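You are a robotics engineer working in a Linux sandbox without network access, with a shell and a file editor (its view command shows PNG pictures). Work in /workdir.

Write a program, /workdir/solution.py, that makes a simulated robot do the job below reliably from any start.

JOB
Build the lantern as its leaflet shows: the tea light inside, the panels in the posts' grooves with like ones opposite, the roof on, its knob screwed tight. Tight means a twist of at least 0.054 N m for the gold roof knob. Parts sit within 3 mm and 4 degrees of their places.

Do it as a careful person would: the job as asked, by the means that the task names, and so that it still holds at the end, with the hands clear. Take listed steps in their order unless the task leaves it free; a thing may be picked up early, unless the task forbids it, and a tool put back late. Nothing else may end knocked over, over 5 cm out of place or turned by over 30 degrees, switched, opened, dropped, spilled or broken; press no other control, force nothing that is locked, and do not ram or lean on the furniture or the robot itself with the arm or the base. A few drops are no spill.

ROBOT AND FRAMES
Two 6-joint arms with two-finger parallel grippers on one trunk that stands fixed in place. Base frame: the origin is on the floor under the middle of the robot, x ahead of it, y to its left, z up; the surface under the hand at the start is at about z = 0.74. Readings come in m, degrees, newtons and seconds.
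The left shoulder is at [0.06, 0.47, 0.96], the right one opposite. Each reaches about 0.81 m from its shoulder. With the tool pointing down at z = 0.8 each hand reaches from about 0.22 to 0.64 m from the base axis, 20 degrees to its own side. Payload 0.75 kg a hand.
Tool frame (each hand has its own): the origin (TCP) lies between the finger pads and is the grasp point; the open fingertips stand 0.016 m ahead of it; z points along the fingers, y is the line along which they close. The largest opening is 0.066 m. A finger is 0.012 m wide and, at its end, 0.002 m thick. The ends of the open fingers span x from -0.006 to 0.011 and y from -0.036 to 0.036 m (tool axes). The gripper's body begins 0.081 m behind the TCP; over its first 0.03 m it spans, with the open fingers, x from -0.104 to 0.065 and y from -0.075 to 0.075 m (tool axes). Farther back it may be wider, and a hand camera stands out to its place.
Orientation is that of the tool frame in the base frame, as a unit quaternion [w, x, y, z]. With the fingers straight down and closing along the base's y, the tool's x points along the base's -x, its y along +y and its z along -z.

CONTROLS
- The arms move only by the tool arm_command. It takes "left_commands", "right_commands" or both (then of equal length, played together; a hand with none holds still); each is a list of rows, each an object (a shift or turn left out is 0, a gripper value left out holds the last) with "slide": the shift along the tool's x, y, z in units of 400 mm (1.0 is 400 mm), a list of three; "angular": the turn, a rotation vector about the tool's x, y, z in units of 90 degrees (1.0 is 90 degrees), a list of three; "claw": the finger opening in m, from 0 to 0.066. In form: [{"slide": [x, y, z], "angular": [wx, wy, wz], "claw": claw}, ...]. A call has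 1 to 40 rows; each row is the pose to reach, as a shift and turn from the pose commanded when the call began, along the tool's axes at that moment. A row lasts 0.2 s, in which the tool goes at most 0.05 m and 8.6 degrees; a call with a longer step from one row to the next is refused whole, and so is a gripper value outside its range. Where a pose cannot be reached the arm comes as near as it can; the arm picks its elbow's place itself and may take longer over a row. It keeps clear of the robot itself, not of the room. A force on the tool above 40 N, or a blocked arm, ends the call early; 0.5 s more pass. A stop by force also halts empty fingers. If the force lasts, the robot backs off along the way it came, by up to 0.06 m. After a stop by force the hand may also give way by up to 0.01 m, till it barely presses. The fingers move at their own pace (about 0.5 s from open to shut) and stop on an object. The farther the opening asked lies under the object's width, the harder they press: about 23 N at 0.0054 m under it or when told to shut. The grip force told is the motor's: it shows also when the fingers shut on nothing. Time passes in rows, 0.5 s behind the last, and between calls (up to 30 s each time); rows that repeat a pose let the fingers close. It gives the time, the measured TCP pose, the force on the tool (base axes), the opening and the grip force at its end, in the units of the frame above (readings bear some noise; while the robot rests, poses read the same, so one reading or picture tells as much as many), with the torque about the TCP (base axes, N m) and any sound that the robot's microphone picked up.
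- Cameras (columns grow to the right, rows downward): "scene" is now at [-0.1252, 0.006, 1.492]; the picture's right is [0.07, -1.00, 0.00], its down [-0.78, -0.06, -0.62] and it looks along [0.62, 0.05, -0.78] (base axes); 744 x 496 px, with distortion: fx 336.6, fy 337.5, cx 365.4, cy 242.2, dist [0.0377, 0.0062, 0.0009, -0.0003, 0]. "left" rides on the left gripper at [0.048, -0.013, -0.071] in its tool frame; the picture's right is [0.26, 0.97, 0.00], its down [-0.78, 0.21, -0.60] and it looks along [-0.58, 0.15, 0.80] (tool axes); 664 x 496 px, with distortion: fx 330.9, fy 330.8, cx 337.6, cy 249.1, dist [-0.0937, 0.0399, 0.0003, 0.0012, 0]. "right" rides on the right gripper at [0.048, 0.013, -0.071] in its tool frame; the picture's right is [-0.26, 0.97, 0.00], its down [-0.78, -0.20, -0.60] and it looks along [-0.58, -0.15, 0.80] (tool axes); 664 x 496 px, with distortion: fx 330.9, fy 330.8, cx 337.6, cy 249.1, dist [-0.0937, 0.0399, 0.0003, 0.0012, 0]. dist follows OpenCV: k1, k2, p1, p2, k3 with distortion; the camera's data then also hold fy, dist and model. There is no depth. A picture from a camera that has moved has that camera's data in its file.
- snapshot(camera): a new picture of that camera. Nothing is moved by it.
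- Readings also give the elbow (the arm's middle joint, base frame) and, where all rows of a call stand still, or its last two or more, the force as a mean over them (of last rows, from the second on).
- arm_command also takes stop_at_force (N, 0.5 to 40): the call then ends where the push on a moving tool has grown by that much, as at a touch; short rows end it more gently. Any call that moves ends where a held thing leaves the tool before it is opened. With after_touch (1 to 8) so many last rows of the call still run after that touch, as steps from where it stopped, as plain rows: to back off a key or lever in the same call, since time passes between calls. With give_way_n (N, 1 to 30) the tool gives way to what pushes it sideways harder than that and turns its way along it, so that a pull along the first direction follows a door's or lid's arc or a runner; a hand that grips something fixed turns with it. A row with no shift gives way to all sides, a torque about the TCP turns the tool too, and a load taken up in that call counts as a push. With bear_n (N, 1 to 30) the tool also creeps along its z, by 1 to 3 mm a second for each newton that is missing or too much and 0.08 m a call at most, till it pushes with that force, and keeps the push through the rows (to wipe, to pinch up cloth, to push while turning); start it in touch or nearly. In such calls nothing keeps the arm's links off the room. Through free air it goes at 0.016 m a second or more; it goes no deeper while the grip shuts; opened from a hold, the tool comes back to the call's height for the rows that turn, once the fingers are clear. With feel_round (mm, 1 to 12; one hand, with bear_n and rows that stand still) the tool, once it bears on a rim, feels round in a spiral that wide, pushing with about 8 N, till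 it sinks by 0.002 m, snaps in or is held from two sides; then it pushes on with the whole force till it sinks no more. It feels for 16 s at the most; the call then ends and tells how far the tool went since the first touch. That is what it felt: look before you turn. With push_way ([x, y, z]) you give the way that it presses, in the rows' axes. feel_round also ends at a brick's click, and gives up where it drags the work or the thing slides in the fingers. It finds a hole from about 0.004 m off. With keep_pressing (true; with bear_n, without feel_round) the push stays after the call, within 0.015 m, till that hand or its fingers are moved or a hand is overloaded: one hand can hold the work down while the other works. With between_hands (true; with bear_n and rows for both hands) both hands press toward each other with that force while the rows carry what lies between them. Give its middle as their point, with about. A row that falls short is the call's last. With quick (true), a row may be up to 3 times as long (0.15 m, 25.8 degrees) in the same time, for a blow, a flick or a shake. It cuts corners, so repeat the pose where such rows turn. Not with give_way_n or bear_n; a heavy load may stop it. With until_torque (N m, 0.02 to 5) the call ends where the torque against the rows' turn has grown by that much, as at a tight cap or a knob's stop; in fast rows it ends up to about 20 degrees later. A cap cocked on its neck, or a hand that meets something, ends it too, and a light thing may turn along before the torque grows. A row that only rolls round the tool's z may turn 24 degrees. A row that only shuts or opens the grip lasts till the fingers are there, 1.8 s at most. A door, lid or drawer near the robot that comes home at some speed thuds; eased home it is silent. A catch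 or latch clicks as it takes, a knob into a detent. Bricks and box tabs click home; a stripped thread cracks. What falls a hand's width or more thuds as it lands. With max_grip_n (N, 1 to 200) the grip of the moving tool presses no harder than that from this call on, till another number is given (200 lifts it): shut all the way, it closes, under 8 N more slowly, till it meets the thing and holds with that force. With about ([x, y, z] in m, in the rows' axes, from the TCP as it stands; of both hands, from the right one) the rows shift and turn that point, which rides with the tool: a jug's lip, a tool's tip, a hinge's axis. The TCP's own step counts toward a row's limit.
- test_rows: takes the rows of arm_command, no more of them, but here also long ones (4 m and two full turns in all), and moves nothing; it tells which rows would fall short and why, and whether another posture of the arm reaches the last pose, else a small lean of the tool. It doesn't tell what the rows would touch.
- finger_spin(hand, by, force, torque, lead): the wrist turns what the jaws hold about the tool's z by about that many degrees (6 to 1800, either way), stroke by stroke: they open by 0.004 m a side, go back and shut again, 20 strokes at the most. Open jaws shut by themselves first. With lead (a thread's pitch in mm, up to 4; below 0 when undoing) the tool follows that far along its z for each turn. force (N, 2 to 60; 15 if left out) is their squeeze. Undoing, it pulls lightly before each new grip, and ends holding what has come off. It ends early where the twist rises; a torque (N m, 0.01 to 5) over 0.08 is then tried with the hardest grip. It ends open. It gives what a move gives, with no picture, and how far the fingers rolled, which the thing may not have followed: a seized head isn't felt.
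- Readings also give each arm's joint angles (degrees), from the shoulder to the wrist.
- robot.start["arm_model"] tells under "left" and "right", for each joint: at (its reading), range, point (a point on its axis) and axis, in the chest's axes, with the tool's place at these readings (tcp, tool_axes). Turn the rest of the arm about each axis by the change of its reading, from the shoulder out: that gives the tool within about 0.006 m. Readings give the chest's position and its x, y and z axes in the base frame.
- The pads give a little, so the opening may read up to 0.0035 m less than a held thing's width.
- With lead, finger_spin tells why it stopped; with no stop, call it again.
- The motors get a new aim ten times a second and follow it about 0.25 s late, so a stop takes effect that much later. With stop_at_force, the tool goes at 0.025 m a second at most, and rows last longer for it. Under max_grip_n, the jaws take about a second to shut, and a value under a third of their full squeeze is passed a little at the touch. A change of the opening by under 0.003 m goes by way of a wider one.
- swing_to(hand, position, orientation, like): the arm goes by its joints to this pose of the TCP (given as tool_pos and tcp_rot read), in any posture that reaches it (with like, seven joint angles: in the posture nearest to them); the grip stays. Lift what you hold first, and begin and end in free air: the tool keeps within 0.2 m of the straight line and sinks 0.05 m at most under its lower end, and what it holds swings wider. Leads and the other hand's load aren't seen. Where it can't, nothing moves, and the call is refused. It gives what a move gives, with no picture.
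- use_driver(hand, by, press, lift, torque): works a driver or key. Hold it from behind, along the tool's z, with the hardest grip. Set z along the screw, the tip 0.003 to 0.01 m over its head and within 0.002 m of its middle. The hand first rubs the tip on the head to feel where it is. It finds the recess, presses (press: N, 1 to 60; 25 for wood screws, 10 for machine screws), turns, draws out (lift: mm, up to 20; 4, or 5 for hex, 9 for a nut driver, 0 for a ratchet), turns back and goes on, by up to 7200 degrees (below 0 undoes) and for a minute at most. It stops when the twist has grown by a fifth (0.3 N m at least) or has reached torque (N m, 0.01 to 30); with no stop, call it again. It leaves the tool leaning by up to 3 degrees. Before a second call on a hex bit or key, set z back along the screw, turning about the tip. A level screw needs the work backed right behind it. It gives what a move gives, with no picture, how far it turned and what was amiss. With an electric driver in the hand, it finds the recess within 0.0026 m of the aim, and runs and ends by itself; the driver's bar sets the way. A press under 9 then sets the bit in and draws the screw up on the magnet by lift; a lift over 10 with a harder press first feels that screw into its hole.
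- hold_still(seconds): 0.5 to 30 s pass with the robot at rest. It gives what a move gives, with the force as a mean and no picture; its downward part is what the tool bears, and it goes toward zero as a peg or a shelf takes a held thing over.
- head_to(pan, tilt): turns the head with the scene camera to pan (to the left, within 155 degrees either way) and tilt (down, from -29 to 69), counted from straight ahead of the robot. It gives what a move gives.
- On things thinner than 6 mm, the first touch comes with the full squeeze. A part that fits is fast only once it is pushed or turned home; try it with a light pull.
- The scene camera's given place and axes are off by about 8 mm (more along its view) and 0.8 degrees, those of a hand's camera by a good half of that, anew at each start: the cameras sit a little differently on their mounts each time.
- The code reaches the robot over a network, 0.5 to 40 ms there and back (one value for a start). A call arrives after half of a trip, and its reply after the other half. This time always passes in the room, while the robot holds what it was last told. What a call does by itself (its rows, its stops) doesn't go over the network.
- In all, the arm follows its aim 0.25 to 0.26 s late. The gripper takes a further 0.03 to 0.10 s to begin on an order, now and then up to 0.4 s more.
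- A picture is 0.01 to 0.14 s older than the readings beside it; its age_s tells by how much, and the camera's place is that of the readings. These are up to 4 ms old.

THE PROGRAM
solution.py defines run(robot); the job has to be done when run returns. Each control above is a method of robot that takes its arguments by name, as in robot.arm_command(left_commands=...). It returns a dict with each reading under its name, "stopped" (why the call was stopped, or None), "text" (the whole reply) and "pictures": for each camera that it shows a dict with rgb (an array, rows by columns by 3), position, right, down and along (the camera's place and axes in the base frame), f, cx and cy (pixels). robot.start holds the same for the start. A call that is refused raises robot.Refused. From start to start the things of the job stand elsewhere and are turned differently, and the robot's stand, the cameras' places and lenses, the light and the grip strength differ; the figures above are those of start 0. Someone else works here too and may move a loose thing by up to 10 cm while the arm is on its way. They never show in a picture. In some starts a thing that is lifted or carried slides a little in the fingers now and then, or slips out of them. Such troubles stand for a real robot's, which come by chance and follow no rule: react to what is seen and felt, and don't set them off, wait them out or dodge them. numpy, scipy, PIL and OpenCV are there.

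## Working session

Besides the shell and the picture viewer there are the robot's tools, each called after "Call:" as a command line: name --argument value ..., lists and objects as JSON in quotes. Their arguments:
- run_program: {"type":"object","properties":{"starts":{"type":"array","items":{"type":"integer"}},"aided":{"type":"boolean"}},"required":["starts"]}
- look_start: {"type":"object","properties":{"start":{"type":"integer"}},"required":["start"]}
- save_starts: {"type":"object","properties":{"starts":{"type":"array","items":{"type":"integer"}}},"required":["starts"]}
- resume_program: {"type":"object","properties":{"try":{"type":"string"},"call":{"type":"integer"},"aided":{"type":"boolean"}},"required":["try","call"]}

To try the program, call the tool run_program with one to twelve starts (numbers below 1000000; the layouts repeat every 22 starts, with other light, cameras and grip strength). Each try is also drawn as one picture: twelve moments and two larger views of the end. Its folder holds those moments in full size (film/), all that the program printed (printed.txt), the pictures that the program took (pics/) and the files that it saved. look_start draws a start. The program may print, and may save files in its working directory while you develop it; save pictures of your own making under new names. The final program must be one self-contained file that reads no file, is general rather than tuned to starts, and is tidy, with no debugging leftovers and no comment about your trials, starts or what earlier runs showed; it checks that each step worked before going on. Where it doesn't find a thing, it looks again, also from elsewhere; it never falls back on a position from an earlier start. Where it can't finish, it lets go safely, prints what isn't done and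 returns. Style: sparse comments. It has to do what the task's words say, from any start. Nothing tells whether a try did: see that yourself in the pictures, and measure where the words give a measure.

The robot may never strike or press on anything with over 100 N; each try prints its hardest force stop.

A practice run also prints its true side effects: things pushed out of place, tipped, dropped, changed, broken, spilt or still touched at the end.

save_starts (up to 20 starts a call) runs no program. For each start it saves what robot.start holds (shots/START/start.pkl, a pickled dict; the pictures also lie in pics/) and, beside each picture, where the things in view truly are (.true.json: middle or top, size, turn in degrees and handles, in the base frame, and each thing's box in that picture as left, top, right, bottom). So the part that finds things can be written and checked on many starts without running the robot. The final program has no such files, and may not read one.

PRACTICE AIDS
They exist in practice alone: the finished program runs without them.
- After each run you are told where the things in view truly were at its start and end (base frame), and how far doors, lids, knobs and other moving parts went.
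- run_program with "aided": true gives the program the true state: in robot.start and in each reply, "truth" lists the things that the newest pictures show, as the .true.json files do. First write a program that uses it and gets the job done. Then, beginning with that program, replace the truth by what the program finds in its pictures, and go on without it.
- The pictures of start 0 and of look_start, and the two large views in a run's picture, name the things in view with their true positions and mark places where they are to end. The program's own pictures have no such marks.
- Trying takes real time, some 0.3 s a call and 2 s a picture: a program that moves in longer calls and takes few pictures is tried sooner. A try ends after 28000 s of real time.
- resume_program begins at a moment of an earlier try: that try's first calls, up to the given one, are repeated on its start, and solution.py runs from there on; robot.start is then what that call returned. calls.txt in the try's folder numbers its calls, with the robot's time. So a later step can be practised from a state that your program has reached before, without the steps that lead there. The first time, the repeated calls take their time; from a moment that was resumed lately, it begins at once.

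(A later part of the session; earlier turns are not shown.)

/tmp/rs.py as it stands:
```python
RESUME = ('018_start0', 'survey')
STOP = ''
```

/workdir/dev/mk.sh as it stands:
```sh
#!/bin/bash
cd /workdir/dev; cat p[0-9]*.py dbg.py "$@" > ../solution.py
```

```bash
cd /workdir; ls dev runs; wc -l dev/*.py; cat dev/rs.sh dev/o.sh 2>/dev/null; ls
```

```text
dev:
a1.py
a2.py
a3.py
a4.py
cal.pkl
dbg.py
dims.py
e1.py
e10.py
e11.py
e12.py
e2.py
e3.py
e4.py
e5.py
e6.py
e7.py
e8.py
e9.py
ex.py
exlib.py
fake.py
grid0.png
grid1.png
k0.py
ld.py
m1.py
mk.sh
mont.py
o.sh
p1_core.py
p2_parts.py
p3_plan.py
p4_rig.py
p5_find.py
p6_build.py
pl.py
rs.sh
sh.py
t.py
t_find.py
t_plan.py
v0.py
v1.py
v2.py

runs:
003_start10
004_start0
005_start19
006_start1
006_start3
007_start19
008_start19
009_start19
010_start19
011_start19
012_start19
013_start0
014_start0
015_start0
016_start10
016_start21
017_start0
018_start0
019_start0
020_start0
021_start0
022_start0
023_start0
024_start0
025_start0
    24 dev/a1.py
    31 dev/a2.py
    33 dev/a3.py
    11 dev/a4.py
    60 dev/dbg.py
    26 dev/dims.py
    22 dev/e1.py
    14 dev/e10.py
    13 dev/e11.py
    28 dev/e12.py
    40 dev/e2.py
    19 dev/e3.py
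    23 dev/e4.py
    36 dev/e5.py
    24 dev/e6.py
    67 dev/e7.py
    51 dev/e8.py
    69 dev/e9.py
    33 dev/ex.py
    94 dev/exlib.py
     1 dev/fake.py
    28 dev/k0.py
    58 dev/ld.py
    13 dev/m1.py
    18 dev/mont.py
   452 dev/p1_core.py
   241 dev/p2_parts.py
   204 dev/p3_plan.py
    81 dev/p4_rig.py
   113 dev/p5_find.py
   309 dev/p6_build.py
    16 dev/pl.py
    16 dev/sh.py
     9 dev/t.py
    22 dev/t_find.py
    26 dev/t_plan.py
    27 dev/v0.py
    60 dev/v1.py
    43 dev/v2.py
  2455 total
#!/bin/bash
# rs.sh RUN TAG [STOP] [file]
cd /workdir/dev
if [ -n "$1" ] && [ "$1" != - ]; then echo "RESUME = ('$1', '$2')" > /tmp/rs.py; grep "=== state $2 " ../runs/$1/out.txt; else echo "RESUME = None" > /tmp/rs.py; fi
echo "STOP = '$3'" >> /tmp/rs.py
./mk.sh /tmp/rs.py ${4:-e11.py}
#!/bin/bash
# o.sh RUN [from-state]
f=$(ls -d /workdir/runs/$1*/ | head -1)out.txt
if [ -n "$2" ]; then sed -n "/=== state $2 /,\$p" $f; else cat $f; fi | grep -v "^  pic\|^look .* miss \[" | cut -c1-200
dev
pics
runs
shots
solution.py
start0
```

```bash
cd /workdir/dev; cat p1_core.py p2_parts.py
```

```text
"""Builds the lantern kit. Poses are 4x4 matrices in the frame of the project board's top face."""
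import itertools
import math

import cv2
import numpy as np
from scipy.spatial import ConvexHull, cKDTree
from scipy.spatial.transform import Rotation

TABLE_HEIGHT = 0.74
BOARD = np.array([0.33, 0.72, 0.012])
GRID = 0.0254
BASE_SIDE, BASE_TOP = 0.116, 0.018
NEST = np.array([0.04, 0.0, 0.0])
UP = np.array([0.0, 0.0, 1.0])
# log(red / green) and log(blue / green) under neutral light, and how far shading spreads them
HUES = {"blue": (-0.31, 0.30, 0.13), "green": (-0.47, -0.11, 0.16), "wood": (0.15, -0.24, 0.11),
        "gold": (0.16, -0.53, 0.15), "white": (0.0, -0.03, 0.08), "red": (0.8, -0.05, 0.3)}


class Trouble(Exception):
    """A step did not work out."""


class OutOfReach(Trouble):
    """No grip of this arm serves."""


# ---------------------------------------------------------------- geometry

def pose(p=(0, 0, 0), R=None):
    T = np.eye(4)
    T[:3, 3] = p
    if R is not None:
        T[:3, :3] = R
    return T


def spin(v):
    return Rotation.from_rotvec(v).as_matrix()


def turn_of(R):
    return Rotation.from_matrix(R).as_rotvec()


def about(axis, degrees):
    """Rotation matrices about a coordinate axis, for one angle or an array of them."""
    a = np.radians(degrees)
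    R = np.zeros(np.shape(a) + (3, 3))
    i, j = (axis + 1) % 3, (axis + 2) % 3
    R[..., axis, axis] = 1
    R[..., i, i] = R[..., j, j] = np.cos(a)
    R[..., j, i] = np.sin(a)
    R[..., i, j] = -np.sin(a)
    return R


def inv(T):
    return np.linalg.inv(T)


def twist(v):
    return pose(v[3:], spin(v[:3]))


def gap(A, B):
    """The turn and shift, in the common frame's axes, that take pose A to pose B."""
    return np.concatenate([turn_of(B[..., :3, :3] @ np.swapaxes(A[..., :3, :3], -1, -2)),
                           B[..., :3, 3] - A[..., :3, 3]], -1)


def nudged(T, v):
    return pose(T[:3, 3] + v[3:], spin(v[:3]) @ T[:3, :3])


def shifted(T, d):
    return pose(T[:3, 3] + d, T[:3, :3])


def moved(T, points):
    return np.asarray(points) @ T[:3, :3].T + T[:3, 3]


def unit(v):
    return v / np.maximum(np.linalg.norm(v, axis=-1, keepdims=True), 1e-12)


def upright(p, yaw=0.0):
    return pose(p, about(2, yaw))


def yaw_of(T):
    return math.degrees(math.atan2(T[1, 0] - T[0, 1], T[0, 0] + T[1, 1]))


def tilt_of(T):
    return math.degrees(math.acos(np.clip(T[2, 2], -1, 1)))


def wrap(a, period=360.0):
    return (a + period / 2) % period - period / 2


def hand_axes(yaw, lean=0.0, roll=0.0):
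    """Fingers down, camera on the side opposite to yaw; lean swings them toward yaw, roll sideways."""
    return about(2, yaw) @ about(0, roll) @ about(1, 180.0 - lean)


# ---------------------------------------------------------------- cameras

class Picture:
    def __init__(self, data, T=None):
        self.rgb = np.ascontiguousarray(data["rgb"][..., :3])
        self.K = np.array([[data["f"], 0, data["cx"]], [0, data.get("fy", data["f"]), data["cy"]], [0, 0, 1.0]])
        self.dist = np.array(data.get("dist", np.zeros(5)), float)
        u, _, vt = np.linalg.svd(np.array([data["right"], data["down"], data["along"]], float).T)
        self.told = pose(data["position"], u @ vt)
        self.T = self.told if T is None else T
        self.soft = cv2.GaussianBlur(self.rgb.astype(np.float32), (0, 0), 0.7)
        r, g, b = np.moveaxis(np.log(self.soft + 6), -1, 0)
        self.hue = np.dstack([r - g, b - g])
        board = (b - r > 0.2) & (b - g > 0.06) & (g > 3.9)
        if board.sum() > 1500:
            self.hue += np.float32(HUES["blue"][:2]) - np.median(self.hue[board], 0)
        dark = (self.soft.max(2) < 74) & (np.abs(self.hue).max(2) < 0.17)
        dark = cv2.morphologyEx(dark.astype(np.uint8), cv2.MORPH_OPEN, np.ones((5, 5), np.uint8))
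        self.robot = cv2.dilate(dark, np.ones((5, 5), np.uint8)) > 0

    def project(self, points):
        X = (np.asarray(points) - self.T[:3, 3]) @ self.T[:3, :3]
        x, y = np.moveaxis(X[..., :2] / np.maximum(X[..., 2:], 1e-4), -1, 0)
        k1, k2, p1, p2 = self.dist[:4]
        r2 = np.minimum(x * x + y * y, 4.0)
        k = 1 + k1 * r2 + k2 * r2 * r2
        return np.stack([self.K[0, 0] * (x * k + 2 * p1 * x * y + p2 * (r2 + 2 * x * x)) + self.K[0, 2],
                         self.K[1, 1] * (y * k + 2 * p2 * x * y + p1 * (r2 + 2 * y * y)) + self.K[1, 2]], -1)

    def rays(self, uv):
        """Directions in the camera's own axes."""
        uv = np.asarray(uv, float).reshape(-1, 1, 2)
        n = cv2.undistortPointsIter(uv, self.K, self.dist, None, None, (3, 12, 1e-7)).reshape(-1, 2)
        return np.c_[n, np.ones(len(n))]

    def on_level(self, uv, z):
        d = self.rays(uv) @ self.T[:3, :3].T
        return self.T[:3, 3] + d * ((z - self.T[2, 3]) / np.minimum(d[:, 2:], -1e-3))

    def inside(self, uv, margin=0):
        h, w = self.rgb.shape[:2]
        return (uv[..., 0] >= margin) & (uv[..., 0] <= w - 1 - margin) & \
               (uv[..., 1] >= margin) & (uv[..., 1] <= h - 1 - margin)

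    def blue(self):
        r, b = np.moveaxis(self.hue, -1, 0)
        return (b - r > 0.3) & (b > 0.13) & (self.soft[..., 2] > 30)

    def green(self):
        r, b = np.moveaxis(self.hue, -1, 0)
        return (r < -0.24) & (b < -0.03) & (self.soft[..., 1] > 22)


def likeness(hue, like):
    """How nearly these hues are of the given kind, from 0 to 1."""
    like = np.asarray(like)
    return 1 / (1 + (((hue - like[..., :2]) ** 2).sum(-1) / like[..., 2] ** 2 / 2) ** 2)


def sample(image, uv):
    uv = uv.astype(np.float32)
    return cv2.remap(image, uv[..., 0], uv[..., 1], cv2.INTER_LINEAR, borderMode=cv2.BORDER_REPLICATE)


def pixels(mask, step=1):
    v, u = np.nonzero(mask[::step, ::step])
    return np.c_[u, v] * float(step)


def grid_marks(pic):
    """Points on the board's printed lines, with the lines' normals in the picture."""
    m = cv2.morphologyEx(pic.blue().astype(np.uint8), cv2.MORPH_CLOSE, np.ones((5, 5), np.uint8))
    m = cv2.erode(m, np.ones((7, 7), np.uint8), borderValue=0) > 0
    g = cv2.GaussianBlur(np.log(pic.rgb[..., :2].astype(np.float32).sum(2) + 10), (0, 0), 1.2)
    gy, gx = np.gradient(g)
    gxy, gxx = np.gradient(gx)
    gyy = np.gradient(gy, axis=0)
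    jxx, jyy, jxy = (cv2.GaussianBlur(v * m, (0, 0), 3.0) for v in (gx * gx, gy * gy, gx * gy))
    angle = 0.5 * np.arctan2(2 * jxy[m], (jxx - jyy)[m])
    straight = np.hypot(2 * jxy[m], (jxx - jyy)[m]) > 0.55 * (jxx + jyy)[m]
    n = np.c_[np.cos(angle), np.sin(angle)]
    bend = gxx[m] * n[:, 0] ** 2 + 2 * gxy[m] * n[:, 0] * n[:, 1] + gyy[m] * n[:, 1] ** 2
    off = n * (-(gx[m] * n[:, 0] + gy[m] * n[:, 1]) / np.minimum(bend, -1e-6))[:, None]
    ok = straight & (bend < -0.007) & (np.abs(off).max(1, initial=0) < 0.55)
    return (pixels(m) + off)[ok], n[ok]


def locate_by_grid(pic, sure):
    """The camera's pose from the board's grid, in the cell nearest to pic.T, and its information matrix."""
    uv, n = grid_marks(pic)
    if len(uv) < 150:
        return None
    ray, beside = pic.rays(uv), pic.rays(uv + n)
    plane = unit(np.cross(ray, pic.rays(uv + n[:, ::-1] * [-1, 1])))
    R, t = pic.T[:3, :3], pic.T[:3, 3]
    keep = unit(ray @ R.T)[:, 2] < -0.25
    ray, beside, plane = ray[keep], beside[keep], plane[keep]
    for scale in (0.12, 0.08, 0.05, 0.03, 0.02, 0.02, None)[6 if sure else 0:]:
        M = plane @ R.T
        along = np.abs(M[:, :2]).argmin(1)
        r = M[np.arange(len(M)), along]
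        if scale:
            J = np.cross(M, np.eye(3)[along])
            Jw = J.T / (1 + (r / scale) ** 2) ** 2
            R = spin(-np.linalg.solve(Jw @ J + 0.05 * np.eye(3), Jw @ r)) @ R
    keep = np.abs(r) < 0.1
    ray, beside, k = ray[keep], beside[keep], 1 - along[keep]
    if len(k) < 120:
        return None
    i = np.arange(len(k))

    def level(rays):
        d = rays @ R.T
        return d[:, :2] / -d[:, 2:]

    far = np.linalg.norm(level(ray) - 0.6 * np.median(level(ray), 0), axis=1)
    rank = far.argsort().argsort() / len(far)
    heights = t[2] + np.arange(-1, 1.01, 0.025) * (0.008 if sure else 0.04)
    waves = np.exp(2j * np.pi / GRID * np.outer(heights, level(ray)[i, k]) - (far / np.quantile(far, 0.45)) ** 2)
    waves = np.c_[waves[:, k == 0].sum(1), waves[:, k == 1].sum(1)]
    best = np.abs(waves).sum(1).argmax()
    t = np.r_[-np.angle(waves[best]) / 2 / np.pi * GRID, heights[best]]
    for share, scale in ((.25, 4), (.25, 2), (.4, 2), (.6, 2), (.8, 1.5), (1, 1.5), (1, 1), (1, .6), (1, .5), (1, .5)):
        d, u = ray @ R.T, level(ray)[i, k]
        per_metre = 1 / (t[2] * np.abs(level(beside)[i, k] - u))
        r = wrap(t[k] + t[2] * u, GRID) * per_metre
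        slope = np.c_[np.eye(2)[k], u]
        J = np.c_[np.cross(d, slope) * (t[2] / -d[:, 2:]), slope] * per_metre[:, None]
        Jw = J.T * (rank <= share) / (1 + (r / scale) ** 2) ** 2
        step = -np.linalg.solve(Jw @ J + np.diag([1e3] * 3 + [1e4] * 3), Jw @ r)
        R, t = spin(step[:3]) @ R, t + step[3:]
    good = np.abs(r) < 1
    if good.mean() < 0.8 or min((good & (k == 0)).sum(), (good & (k == 1)).sum()) < 30:
        return None
    t[:2] = pic.T[:2, 3] + wrap(t[:2] - pic.T[:2, 3], GRID)
    return pose(t, R), Jw @ J


def settle_cell(pic):
    """Shifts pic.T by whole grid cells until the board's outline and the green base lie where they belong."""
    blue, green = pic.on_level(pixels(pic.blue(), 3), 0)[:, :2], pixels(pic.green(), 3)
    if len(green) < 100:
        return False
    green = pic.on_level(green, BASE_TOP)[:, :2]
    cells = np.array(list(itertools.product(range(-2, 3), repeat=2))) * GRID

    def on_base(xy):
        return (np.abs(xy - NEST[:2]).max(1) < BASE_SIDE / 2).sum()

    scores = np.array([on_base(green + c) - on_base(blue + c)
                       - (np.abs(blue + c) > BOARD[:2] / 2 + 0.003).any(1).sum() for c in cells])
    pic.T = shifted(pic.T, np.r_[cells[scores.argmax()], 0])
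    return scores.max() > 100


# ---------------------------------------------------------------- arms

UPPER_ARM, FOREARM, HAND = np.array([0.05955, 0, 0.3]), 0.3, 0.19974
LIMITS = np.array([[-170, 170], [-100, 68], [10, 172], [-170, 170], [-100, 121], [-171, 171]], float)
SAG = np.array([0, 0.186, 0.073, 0.45, 0.1, 0])
COMPLIANCE = np.array([0.33, 0.19, 0.2, 0.8, 0.28, 2.0])
BAND = np.array([0.19, 0.7, 0.45, 0.25, 0.28, 0.33])
BAND_PER_LOAD = np.array([0, 0.065, 0, 0, 0, 0])
# base turn and shift, joint offsets, camera mount turn and shift, flex of shoulder and elbow, the board's last slide
CAL_SPREAD = np.r_[[0.015] * 6, 1.5, 1.0, 1.0, 3.0, 2.0, 3.0, [0.007] * 3, [0.004] * 3, 0.05, 0.15,
                   0.006, 0.006, 0.02, 0.01, 0.01, 0.0015]


class Arm:
    def __init__(self, name, start):
        self.name = name
        self.sign = -1.0 if name == "left" else 1.0
        model, chest = start["arm_model"][name], np.array(start["chest position"])
        self.shoulder = chest + model["point"][1]
        tool = pose(chest + model["tcp"], np.array(model["tool_axes"]).T)
        mount = inv(tool) @ Picture(start["pictures"][name]).told
        self.told_mount = pose(mount[:3, 3], Rotation.from_matrix(mount[:3, :3]).as_matrix())
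        self.told_stand = np.eye(4)
        self.cal = np.zeros(len(CAL_SPREAD))
        self.sights = []
        self.read(start)
        self.aim = self.relax()
        self.trim = np.zeros((3, 6))

    def chain(self, q):
        """Elbow, wrist, tool pose and joint axes as the motors tell them, in the robot's frame."""
        s = self.sign
        R0 = about(2, s * q[..., 0])
        R1 = R0 @ about(1, q[..., 1])
        R2 = R1 @ about(1, q[..., 2])
        R3 = R2 @ about(2, s * q[..., 3])
        R = R3 @ about(1, q[..., 4]) @ about(2, s * q[..., 5])
        elbow = self.shoulder + R1 @ UPPER_ARM
        wrist = elbow + R2[..., 2] * FOREARM
        T = np.zeros(q.shape[:-1] + (4, 4))
        T[..., :3, :3], T[..., :3, 3], T[..., 3, 3] = R, wrist + R[..., 2] * HAND, 1
        return elbow, wrist, T, (s * R0[..., 2], R0[..., 1], R0[..., 1], s * R2[..., 2], R3[..., 1], s * R[..., 2])

    def loads(self, q):
        elbow, wrist, T, axes = self.chain(q)
        hand = 0.9 * 0.095 * T[..., :3, 2]
        fore = hand + (0.9 + 0.75 * 0.55) * (wrist - elbow)
        whole = fore + (0.9 + 0.75 + 0.8 * 0.68) * (elbow - self.shoulder)
        return np.stack([(a * np.cross(m, -9.81 * UP)).sum(-1)
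                         for a, m in zip(axes, (whole, whole, fore, hand, hand, hand))], -1)

    def sag(self, q):
        return SAG * self.loads(q)

    def band(self, q):
        return BAND + BAND_PER_LOAD * np.abs(self.loads(q))

    def give(self, q, force):
        """How far the joints yield when the tool pushes with this force."""
        elbow, wrist, T, axes = self.chain(q)
        force = force @ self.stand()[:3, :3]
        return COMPLIANCE * np.stack([(a * np.cross(T[..., :3, 3] - p, force)).sum(-1) for a, p in
                                      zip(axes, (self.shoulder, self.shoulder, elbow, wrist, wrist, wrist))], -1)

    def read(self, reply):
        """Takes over the readings; the tool's pose sharpens the rounded joint angles."""
        told = np.array(reply[self.name + "_joint angles"], float)[[0, 1, 3, 4, 5, 6]]
        w, x, y, z = reply[self.name + "_tcp_rot"]
        T = pose(reply[self.name + "_tool_pos"], Rotation.from_quat([x, y, z, w]).as_matrix())
        near = self.chain(told + np.vstack([np.zeros(6), 0.01 * np.eye(6)]))[2]
        weight = 1 / np.array([6e-4] * 3 + [5e-5] * 3)
        J = (gap(near[0], near[1:]) / 0.01 * weight).T
        self.q = told + np.linalg.solve(J.T @ J + np.eye(6) / 0.03 ** 2, J.T @ (gap(near[0], T) * weight))
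        self.width = reply[self.name + "_gripper_width"]
        self.force = np.array(reply[self.name + "_ft_force"], float)
        self.torque = np.array(reply[self.name + "_ft_torque"], float)

    def stand(self, cal=None):
        cal = self.cal if cal is None else cal
        return self.told_stand @ pose(self.shoulder) @ twist(cal[:6]) @ pose(-self.shoulder)

    def mount(self, cal=None):
        return self.told_mount @ twist((self.cal if cal is None else cal)[12:18])

    def slack(self, q, cal):
        return cal[6:12] + np.r_[0, cal[18:20], 0, 0, 0] * (self.loads(q) - [0, 7, 3.7, 0, 0, 0])

    def tool(self, q=None, cal=None):
        """Where the tool truly is at these readings."""
        q, cal = self.q if q is None else q, self.cal if cal is None else cal
        return self.stand(cal) @ self.chain(q + self.slack(q, cal))[2]

    def camera(self, q=None):
        return self.tool(q) @ self.mount()

    def solve(self, T):
        """Readings that put the tool at these poses, and by how many degrees they keep within the limits."""
        T = inv(self.stand()) @ T
        w = T[..., :3, 3] - T[..., :3, 2] * HAND - self.shoulder
        upper, crook = np.linalg.norm(UPPER_ARM), math.atan2(UPPER_ARM[0], UPPER_ARM[2])
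        cos = ((w * w).sum(-1) - upper ** 2 - FOREARM ** 2) / (2 * upper * FOREARM)
< truncated lines 366-428 >
...self.way > 0.8
        excess = self.aim - self.q + self.sag(self.q) - self.way * self.band(self.q)
        index = self.way.astype(int), range(6)
        self.trim[index] += 0.2 * going * np.clip(excess - self.trim[index], -0.6, 0.6)

    def rows(self, aims, claw=None):
        T = inv(self.chain(self.aim)[2]) @ self.chain(np.asarray(aims))[2]
        rows = [{"slide": (t[:3, 3] / 0.4).tolist(), "angular": (turn_of(t[:3, :3]) / (math.pi / 2)).tolist()} for t in T]
        return rows if claw is None else [dict(row, claw=float(claw)) for row in rows]

    def spaced(self, aims):
        """The same aims with more put in wherever a step is too long for one row."""
        out, last = [], self.aim
        for aim in aims:
            n = 1
            while True:
                part = last + np.outer(np.arange(n + 1) / n, aim - last)
                T = self.chain(part)[2]
                step = gap(T[:-1], T[1:])
                if np.linalg.norm(step[:, 3:], axis=1).max() < 0.048 and np.linalg.norm(step[:, :3], axis=1).max() < 0.145:
                    break
                n += 1
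            out.extend(part[1:])
            last = aim
        return np.array(out)


# ---------------------------------------------------------------- parts

def box(size, centre=(0, 0, 0)):
    return np.array(list(itertools.product((-0.5, 0.5), repeat=3))) * size + centre


def ring(sides, width, z, centre=(0, 0)):
    """A regular polygon of this width across its flats."""
    a = (np.arange(sides) + 0.5) * 2 * math.pi / sides
    return np.c_[np.c_[np.cos(a), np.sin(a)] * width / 2 / math.cos(math.pi / sides) + centre, np.full(sides, z)]


def stack(sides, *levels):
    return np.vstack([ring(sides, *level) for level in levels])


def closed(line):
    return np.vstack([line, line[:1]])


class Shape:
    """Convex solids and the rims of hollows in them (in mm), with points along all their edges."""

    def __init__(self, solids, rims=(), step=1.5):
        self.planes, edges = [], []
        for corners, colour in solids:
            hull = ConvexHull(corners)
            normal = hull.equations[:, :3]
            self.planes.append(np.unique(hull.equations.round(5) + 0.0, axis=0) * [1, 1, 1, 1e-3])
            for i, k in np.argwhere(hull.neighbors > np.arange(len(normal))[:, None]):
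                j = hull.neighbors[i, k]
                if normal[i] @ normal[j] < 0.9999:
                    a, b = corners[np.delete(hull.simplices[i], k)]
                    if np.cross(normal[i], normal[j]) @ (b - a) < 0:
                        a, b = b, a
                    edges.append((a, b, normal[i], normal[j], HUES[colour]))
        for line, normal, colour in rims:
            edges += [(b, a, normal, normal, HUES[colour]) for a, b in zip(np.array(line), np.array(line)[1:])]
        rows = []
        for a, b, *rest in edges:
            length = np.linalg.norm(b - a)
            n = max(1, round(length / step))
            rows += [((a + (b - a) * (k + 0.5) / n) / 1e3, (b - a) / length, length / n / 1e3, *rest) for k in range(n)]
        # seen from outside, the first face lies to the left of the tangent
        self.points, self.tangents, self.spacing, self.first, self.second, self.hues = map(np.array, zip(*rows))
        self.solids = [corners / 1e3 for corners, _ in solids]
        self.corners = np.vstack(self.solids)
        self.bounds = [(np.ptp(c, axis=0) / 2e3, (c.max(0) + c.min(0)) / 2e3) for c, _ in solids]
        self.middle = (self.corners.max(0) + self.corners.min(0)) / 2
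        self.radius = np.linalg.norm(self.corners - self.middle, axis=1).max()

    def hides(self, T, points, eye, grown=-0.0002):
        """Which of these points the shape, at pose T, hides from the eye."""
        back = inv(T)
        p = moved(back, points)
        way = moved(back, eye) - p
        near = np.linalg.norm(np.cross(self.middle - p, unit(way)), axis=1) < self.radius + abs(grown)
        hidden = np.zeros(len(p), bool)
        for planes in self.planes if near.any() else ():
            out, rate = p[near] @ planes[:, :3].T + planes[:, 3] - grown, way[near] @ planes[:, :3].T
            t = -out / np.where(np.abs(rate) < 1e-9, 1e-9, rate)
            hidden[near] |= np.where(rate <= -1e-9, t, 0).max(1, initial=0) < np.where(rate > -1e-9, t, 1).min(1, initial=1)
        return hidden

    def distance(self, T, points):
        """A close lower bound on how far these points are from the shape at pose T."""
        p = moved(inv(T), points)
        least = np.full(p.shape[:-1], np.inf)
        for planes, (half, centre) in zip(self.planes, self.bounds):
            out = np.abs(p - centre) - half
            d = np.sqrt((np.maximum(out, 0) ** 2).sum(-1)) + np.minimum(out.max(-1), 0)
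            near = d < 0.04
            d[near] = np.maximum(d[near], (p[near] @ planes[:, :3].T + planes[:, 3]).max(-1, initial=-1))
            least = np.minimum(least, d)
        return least


def block(x, y, z, colour="wood"):
    return np.array(list(itertools.product(x, y, z)), float), colour


def post_shape():
    """Grooves face -x and -y; the origin is under the tenon."""
    rims = []
    for turn in (np.eye(3), about(2, 90)):
        for line, normal in (([(-8, 1.7, 110), (-8, 1.7, 14)], (-1, 0, 0)), ([(-8, -1.7, 14), (-8, -1.7, 110)], (-1, 0, 0)),
                             ([(-8, -2.3, 113), (-3, -2.3, 113), (-3, 2.3, 113), (-8, 2.3, 113)], UP)):
            rims.append((np.array(line) @ turn.T, turn @ normal, "wood"))
    return Shape([(stack(4, (16, 13), (16, 113)), "wood"), (stack(4, (7.6, 0), (10, 1.2), (10, 20)), "wood")], rims, 1.2)


def panel_shape(colour):
    """The plate's normal is x; its lower corners taper."""
    outline = ((35.5, 0), (38.5, 6), (38.5, 96))
    return Shape([(np.array([(x, s * y, z) for x in (-1.5, 1.5) for s in (-1, 1) for y, z in outline]), colour)])


CORNERS = [np.array(c) for c in ((1, 1), (-1, 1), (-1, -1), (1, -1))]
POST, PANELS = post_shape(), {colour: panel_shape(colour) for colour in ("white", "red")}
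BASE = Shape([(stack(4, (116, 0), (116, 18)), "green")],
             [(closed(ring(4, 10.5, 18, 42 * c)), UP, "green") for c in CORNERS] + [(closed(ring(24, 39.6, 18)), UP, "green")], 2.5)
LIGHT = Shape([(stack(24, (37.8, 0), (37.8, 19.2)), "white"), (stack(12, (5, 18), (9, 25.7), (1, 38)), "gold")])
ROOF = Shape([(stack(4, (113.8, 0), (113.8, 10)), "green"), (stack(4, (113.8, 10), (28, 34)), "green"),
              (stack(4, (29.8, 32), (29.8, 50.5)), "white"), (stack(12, (5.5, 48), (5.5, 58.5)), "gold")], step=3)
KNOB = Shape([(stack(24, (17.8, 0), (17.8, 14)), "gold"),
              (stack(24, (24.8, 11.8), (24.8, 22), (16, 28), (4, 30.3)), "gold")], step=1)
RACK_SEATS = [(-0.09, -0.145 - 0.05 * k, 0.001) for k in range(4)]
STAND_SEATS = [(0.1, -0.15, 0), (0.1, 0.15, 0), (0.06, -0.27, 0), (0.06, 0.27, 0)]
PLATE, PLATE_TOP = (Shape([block((-165, 165), (-360, 360), (-depth, 0), "blue")], step=6) for depth in (12, 0.1))
HOLDERS = [Shape([block((-105, -75), (-315, -125), (0, 14))], step=4),
           Shape([block((-26.5, 106.5), (-66.5, 66.5), (0, 8))], step=50)] + \
          [Shape([block((1e3 * x - 10, 1e3 * x + 10), (1e3 * y - 30, 1e3 * y + 30), (0, 16))], step=4) for x, y, _ in STAND_SEATS]
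TABLE = Shape([block((-1500, 1500), (-1500, 1500), (-50, -12))], step=1000)
# what stands behind and beside the board's own place, and the robot's stand in the robot's frame
SURROUNDINGS = Shape([block((200, 900), (-300, 1200), (-12, 270)), block((104, 230), (379, 505), (-12, 64)),
                      block((94, 110), (395, 485), (55, 65)),
                      block((-300, 300), (465, 1200), (-12, -4))], step=1000)
ROBOT_STAND = Shape([block((-400, 185), (-800, 800), (0, 865)), block((-40, 150), (-560, -380), (0, 1000)),
                     block((-40, 150), (380, 560), (0, 1000))], step=1000)
HAND_BULK = Shape([block((-30, 30), (-60, 60), (-70, 16)), block((-114, 65), (-78, 78), (-138, -70)),
                   block((-40, 40), (-40, 40), (-240, -138))], step=1000)
LINK_BULK = Shape([block((-45, 45), (-45, 45), (-45, 320))], step=1000)


# ---------------------------------------------------------------- finding a shape's pose from its edges

class Edges:
    """The edge points of a shape that a picture should show, and the colour steps found across each."""

    def __init__(self, shape, T, pic, others):
        eye, R = pic.T[:3, 3], T[:3, :3]
        view = unit(moved(inv(T), eye) - shape.points)
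        a, b = (view * shape.first).sum(1), (view * shape.second).sum(1)
        bend = (shape.first * shape.second).sum(1)
        rim, outline = bend > 0.99995, (a > 0) != (b > 0)
        i = np.nonzero(outline | (np.minimum(a, b) > 0.12) & (rim | (bend < 0.7)))[0]
        points = moved(T, shape.points[i])
        self.expected = len(i)
        shown = ((points - eye) @ pic.T[:3, 2] > 0.02) & pic.inside(pic.project(points), 4)
        for other, at in [(shape, T), *others]:
            shown[shown] = ~other.hides(at, points[shown], eye, -0.0002 if at is T else 0.0004)
        i, self.points = i[shown], points[shown]
        self.pic, self.rim, self.outline, self.hues = pic, rim[i], outline[i], shape.hues[i]
        self.uv = pic.project(self.points)
        along = (pic.project(self.points + shape.tangents[i] @ R.T * 1e-4) - self.uv) * 1e4
        self.weight = np.minimum(1, np.linalg.norm(along, axis=1) * shape.spacing[i] / 2.5)
        self.out = unit(along)[:, ::-1] * [-1, 1] * np.where(a[i] > 0, 1, -1)[:, None]
        m, n = cKDTree(self.uv).query_pairs(3.5, output_type="ndarray").T
        across = np.abs(((self.uv[m] - self.uv[n]) * self.out[m]).sum(1))
        blend = (np.abs((self.out[m] * self.out[n]).sum(1)) > 0.95) & (across > 0.4) & (across < 2.6) \
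            & (self.outline[m] != self.outline[n])
        blend = np.r_[m[blend], n[blend]]
        self.weight[blend] *= 0.5 * self.outline[blend]
        self.shift = np.stack([((pic.project(self.points + d) - self.uv) * self.out).sum(1) * 1e4 for d in 1e-4 * np.eye(3)], 1)

    def search(self, span):
        """Keeps the offsets (pixels) and strengths of the best steps within this span."""
        d = np.arange(-span - 4, span + 4.1, 0.5)
        uv = self.uv[:, None] + d[:, None] * self.out[:, None]
        side = self.out[:, None, ::-1] * [-1.2, 1.2]
        before, on, after = (sample(self.pic.soft, uv + k * side) for k in (-1, 0, 1))
        colour = (before + on + after) / 3
        step = np.zeros_like(colour)
        step[:, 1:-1] = colour[:, 2:] - colour[:, :-2]
        size = np.sqrt((step ** 2).sum(2) + 4 * ((step - step.mean(2, keepdims=True)) ** 2).sum(2))
        straight = (step ** 2).sum(2) / ((step ** 2).sum(2) + (((after - before) / 2.4) ** 2).sum(2) + 1)
        like = likeness(sample(self.pic.hue, uv), self.hues[:, None])
        inner, outer = np.roll(like, 5, 1), np.roll(like, -5, 1)
        kind = np.where(self.outline[:, None], 1 - 0.6 * outer,
                        np.where(self.rim[:, None], np.where(step.sum(2) < 0, 1, 1 - outer), 0.7 * outer))
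        blocked = (sample(self.pic.robot.view(np.uint8), uv) > 0) | ~self.pic.inside(uv, 2)
        lower, upper = np.roll(size, 1, 1), np.roll(size, -1, 1)
        peak = (size > lower) & (size >= upper) & (np.abs(d) <= span) & ~blocked
        strength = peak * np.tanh(size / (colour.mean(2) + 25) / 0.13) * straight ** 2 * (0.05 + 0.95 * inner) * kind
        offset = d + 0.25 * (upper - lower) / np.maximum(2 * size - lower - upper, 1e-6)
        best = np.argsort(-strength, 1)[:, :5]
        self.offsets, self.strengths = np.take_along_axis(offset, best, 1), np.take_along_axis(strength, best, 1)
        self.open = ~blocked[:, len(d) // 2]


class Fit:
    """The pose of a shape that best explains some pictures, given a guess and its spread.

    The spread's columns are the turns and shifts, in the shape's own axes, that are to be expected."""

    def __init__(self, shape, guess, spread, pics, others=()):
        self.T, self.support, self.seen, self.score = guess, 0.0, 0.0, 0.0
        self.spread = self.given = spread
        n, rng = spread.shape[1], np.random.default_rng(0)
        x, wide = np.zeros(n), 1.0
        for stage in range(4):
            views = [e for e in (Edges(shape, self.T, pic, others) for pic in pics) if len(e.uv)]
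            if not views:
                return
            R = self.T[:3, :3]
            J = np.vstack([np.c_[np.cross(e.points - self.T[:3, 3], e.shift) @ R, e.shift @ R] for e in views]) @ spread
            reach = np.quantile(np.linalg.norm(J, axis=1), 0.8) * wide
            for e in views:
                e.search(int(np.clip(3 * reach + 3, 4, 60)))
            offsets, strengths, weight, free = (np.concatenate([getattr(e, k) for e in views])
                                                for k in ("offsets", "strengths", "weight", "open"))
            move = np.zeros(n)
            while reach > 0.7:
                move = self.best_draw(J, offsets, strengths * weight[:, None], x, move + wide * rng.normal(size=(700, n)),
                                      max(1.0, reach / 3))
                wide, reach = wide * 0.55, reach * 0.55
                if stage < 2 and reach > 2 and np.abs(J @ move).max() > 12:
                    break
            for blur in (1.3, 1.0, 0.8, 0.8):
                miss = offsets - (J @ move)[:, None]
                share = strengths * np.exp(-0.5 * (miss / blur) ** 2)
                share *= weight[:, None] / (share.sum(1, keepdims=True) + 0.15)
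                information = (J.T * share.sum(1)) @ J + np.eye(n)
                move = move + np.linalg.solve(information, J.T @ (share * miss).sum(1) - x - move)
            x = x + move
            self.T = guess @ twist(spread @ x)
            if stage and reach <= 0.7 and np.abs(J @ move).max() < 1:
                break
        match = np.minimum(1, 2 * (strengths * np.exp(-0.5 * (offsets - (J @ move)[:, None]) ** 2)).max(1))
        self.seen = (weight * free).sum()
        self.score = (weight * match).sum()
        self.support = self.score / max(self.seen, 8)
        self.spread = spread @ np.linalg.cholesky(np.linalg.inv(information))
        self.views = views

    @staticmethod
    def best_draw(J, offsets, strengths, x, draws, blur):
        d = np.arange(-130, 131) / 2
        table = (strengths[..., None] * np.exp(-0.5 * ((offsets[..., None] - d) / blur) ** 2)).max(1)
        draws[0] = draws.mean(0)
        where = np.clip(2 * J @ draws.T + 130.5, 0, 260).astype(int)
        return draws[(np.take_along_axis(table, where, 1).sum(0) - 0.5 * ((x + draws) ** 2).sum(1)).argmax()]


def play(turn=(0, 0, 0), shift=(0, 0, 0), pivot=(0, 0, 0)):
    """A spread: turns (degrees) about a pivot and shifts (mm) along the shape's axes."""
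    spread = np.diag(np.r_[np.radians(turn), np.array(shift) / 1e3])
    spread[3:, :3] = np.cross(pivot, spread[:3, :3].T).T
    return spread[:, spread.any(0)]
```

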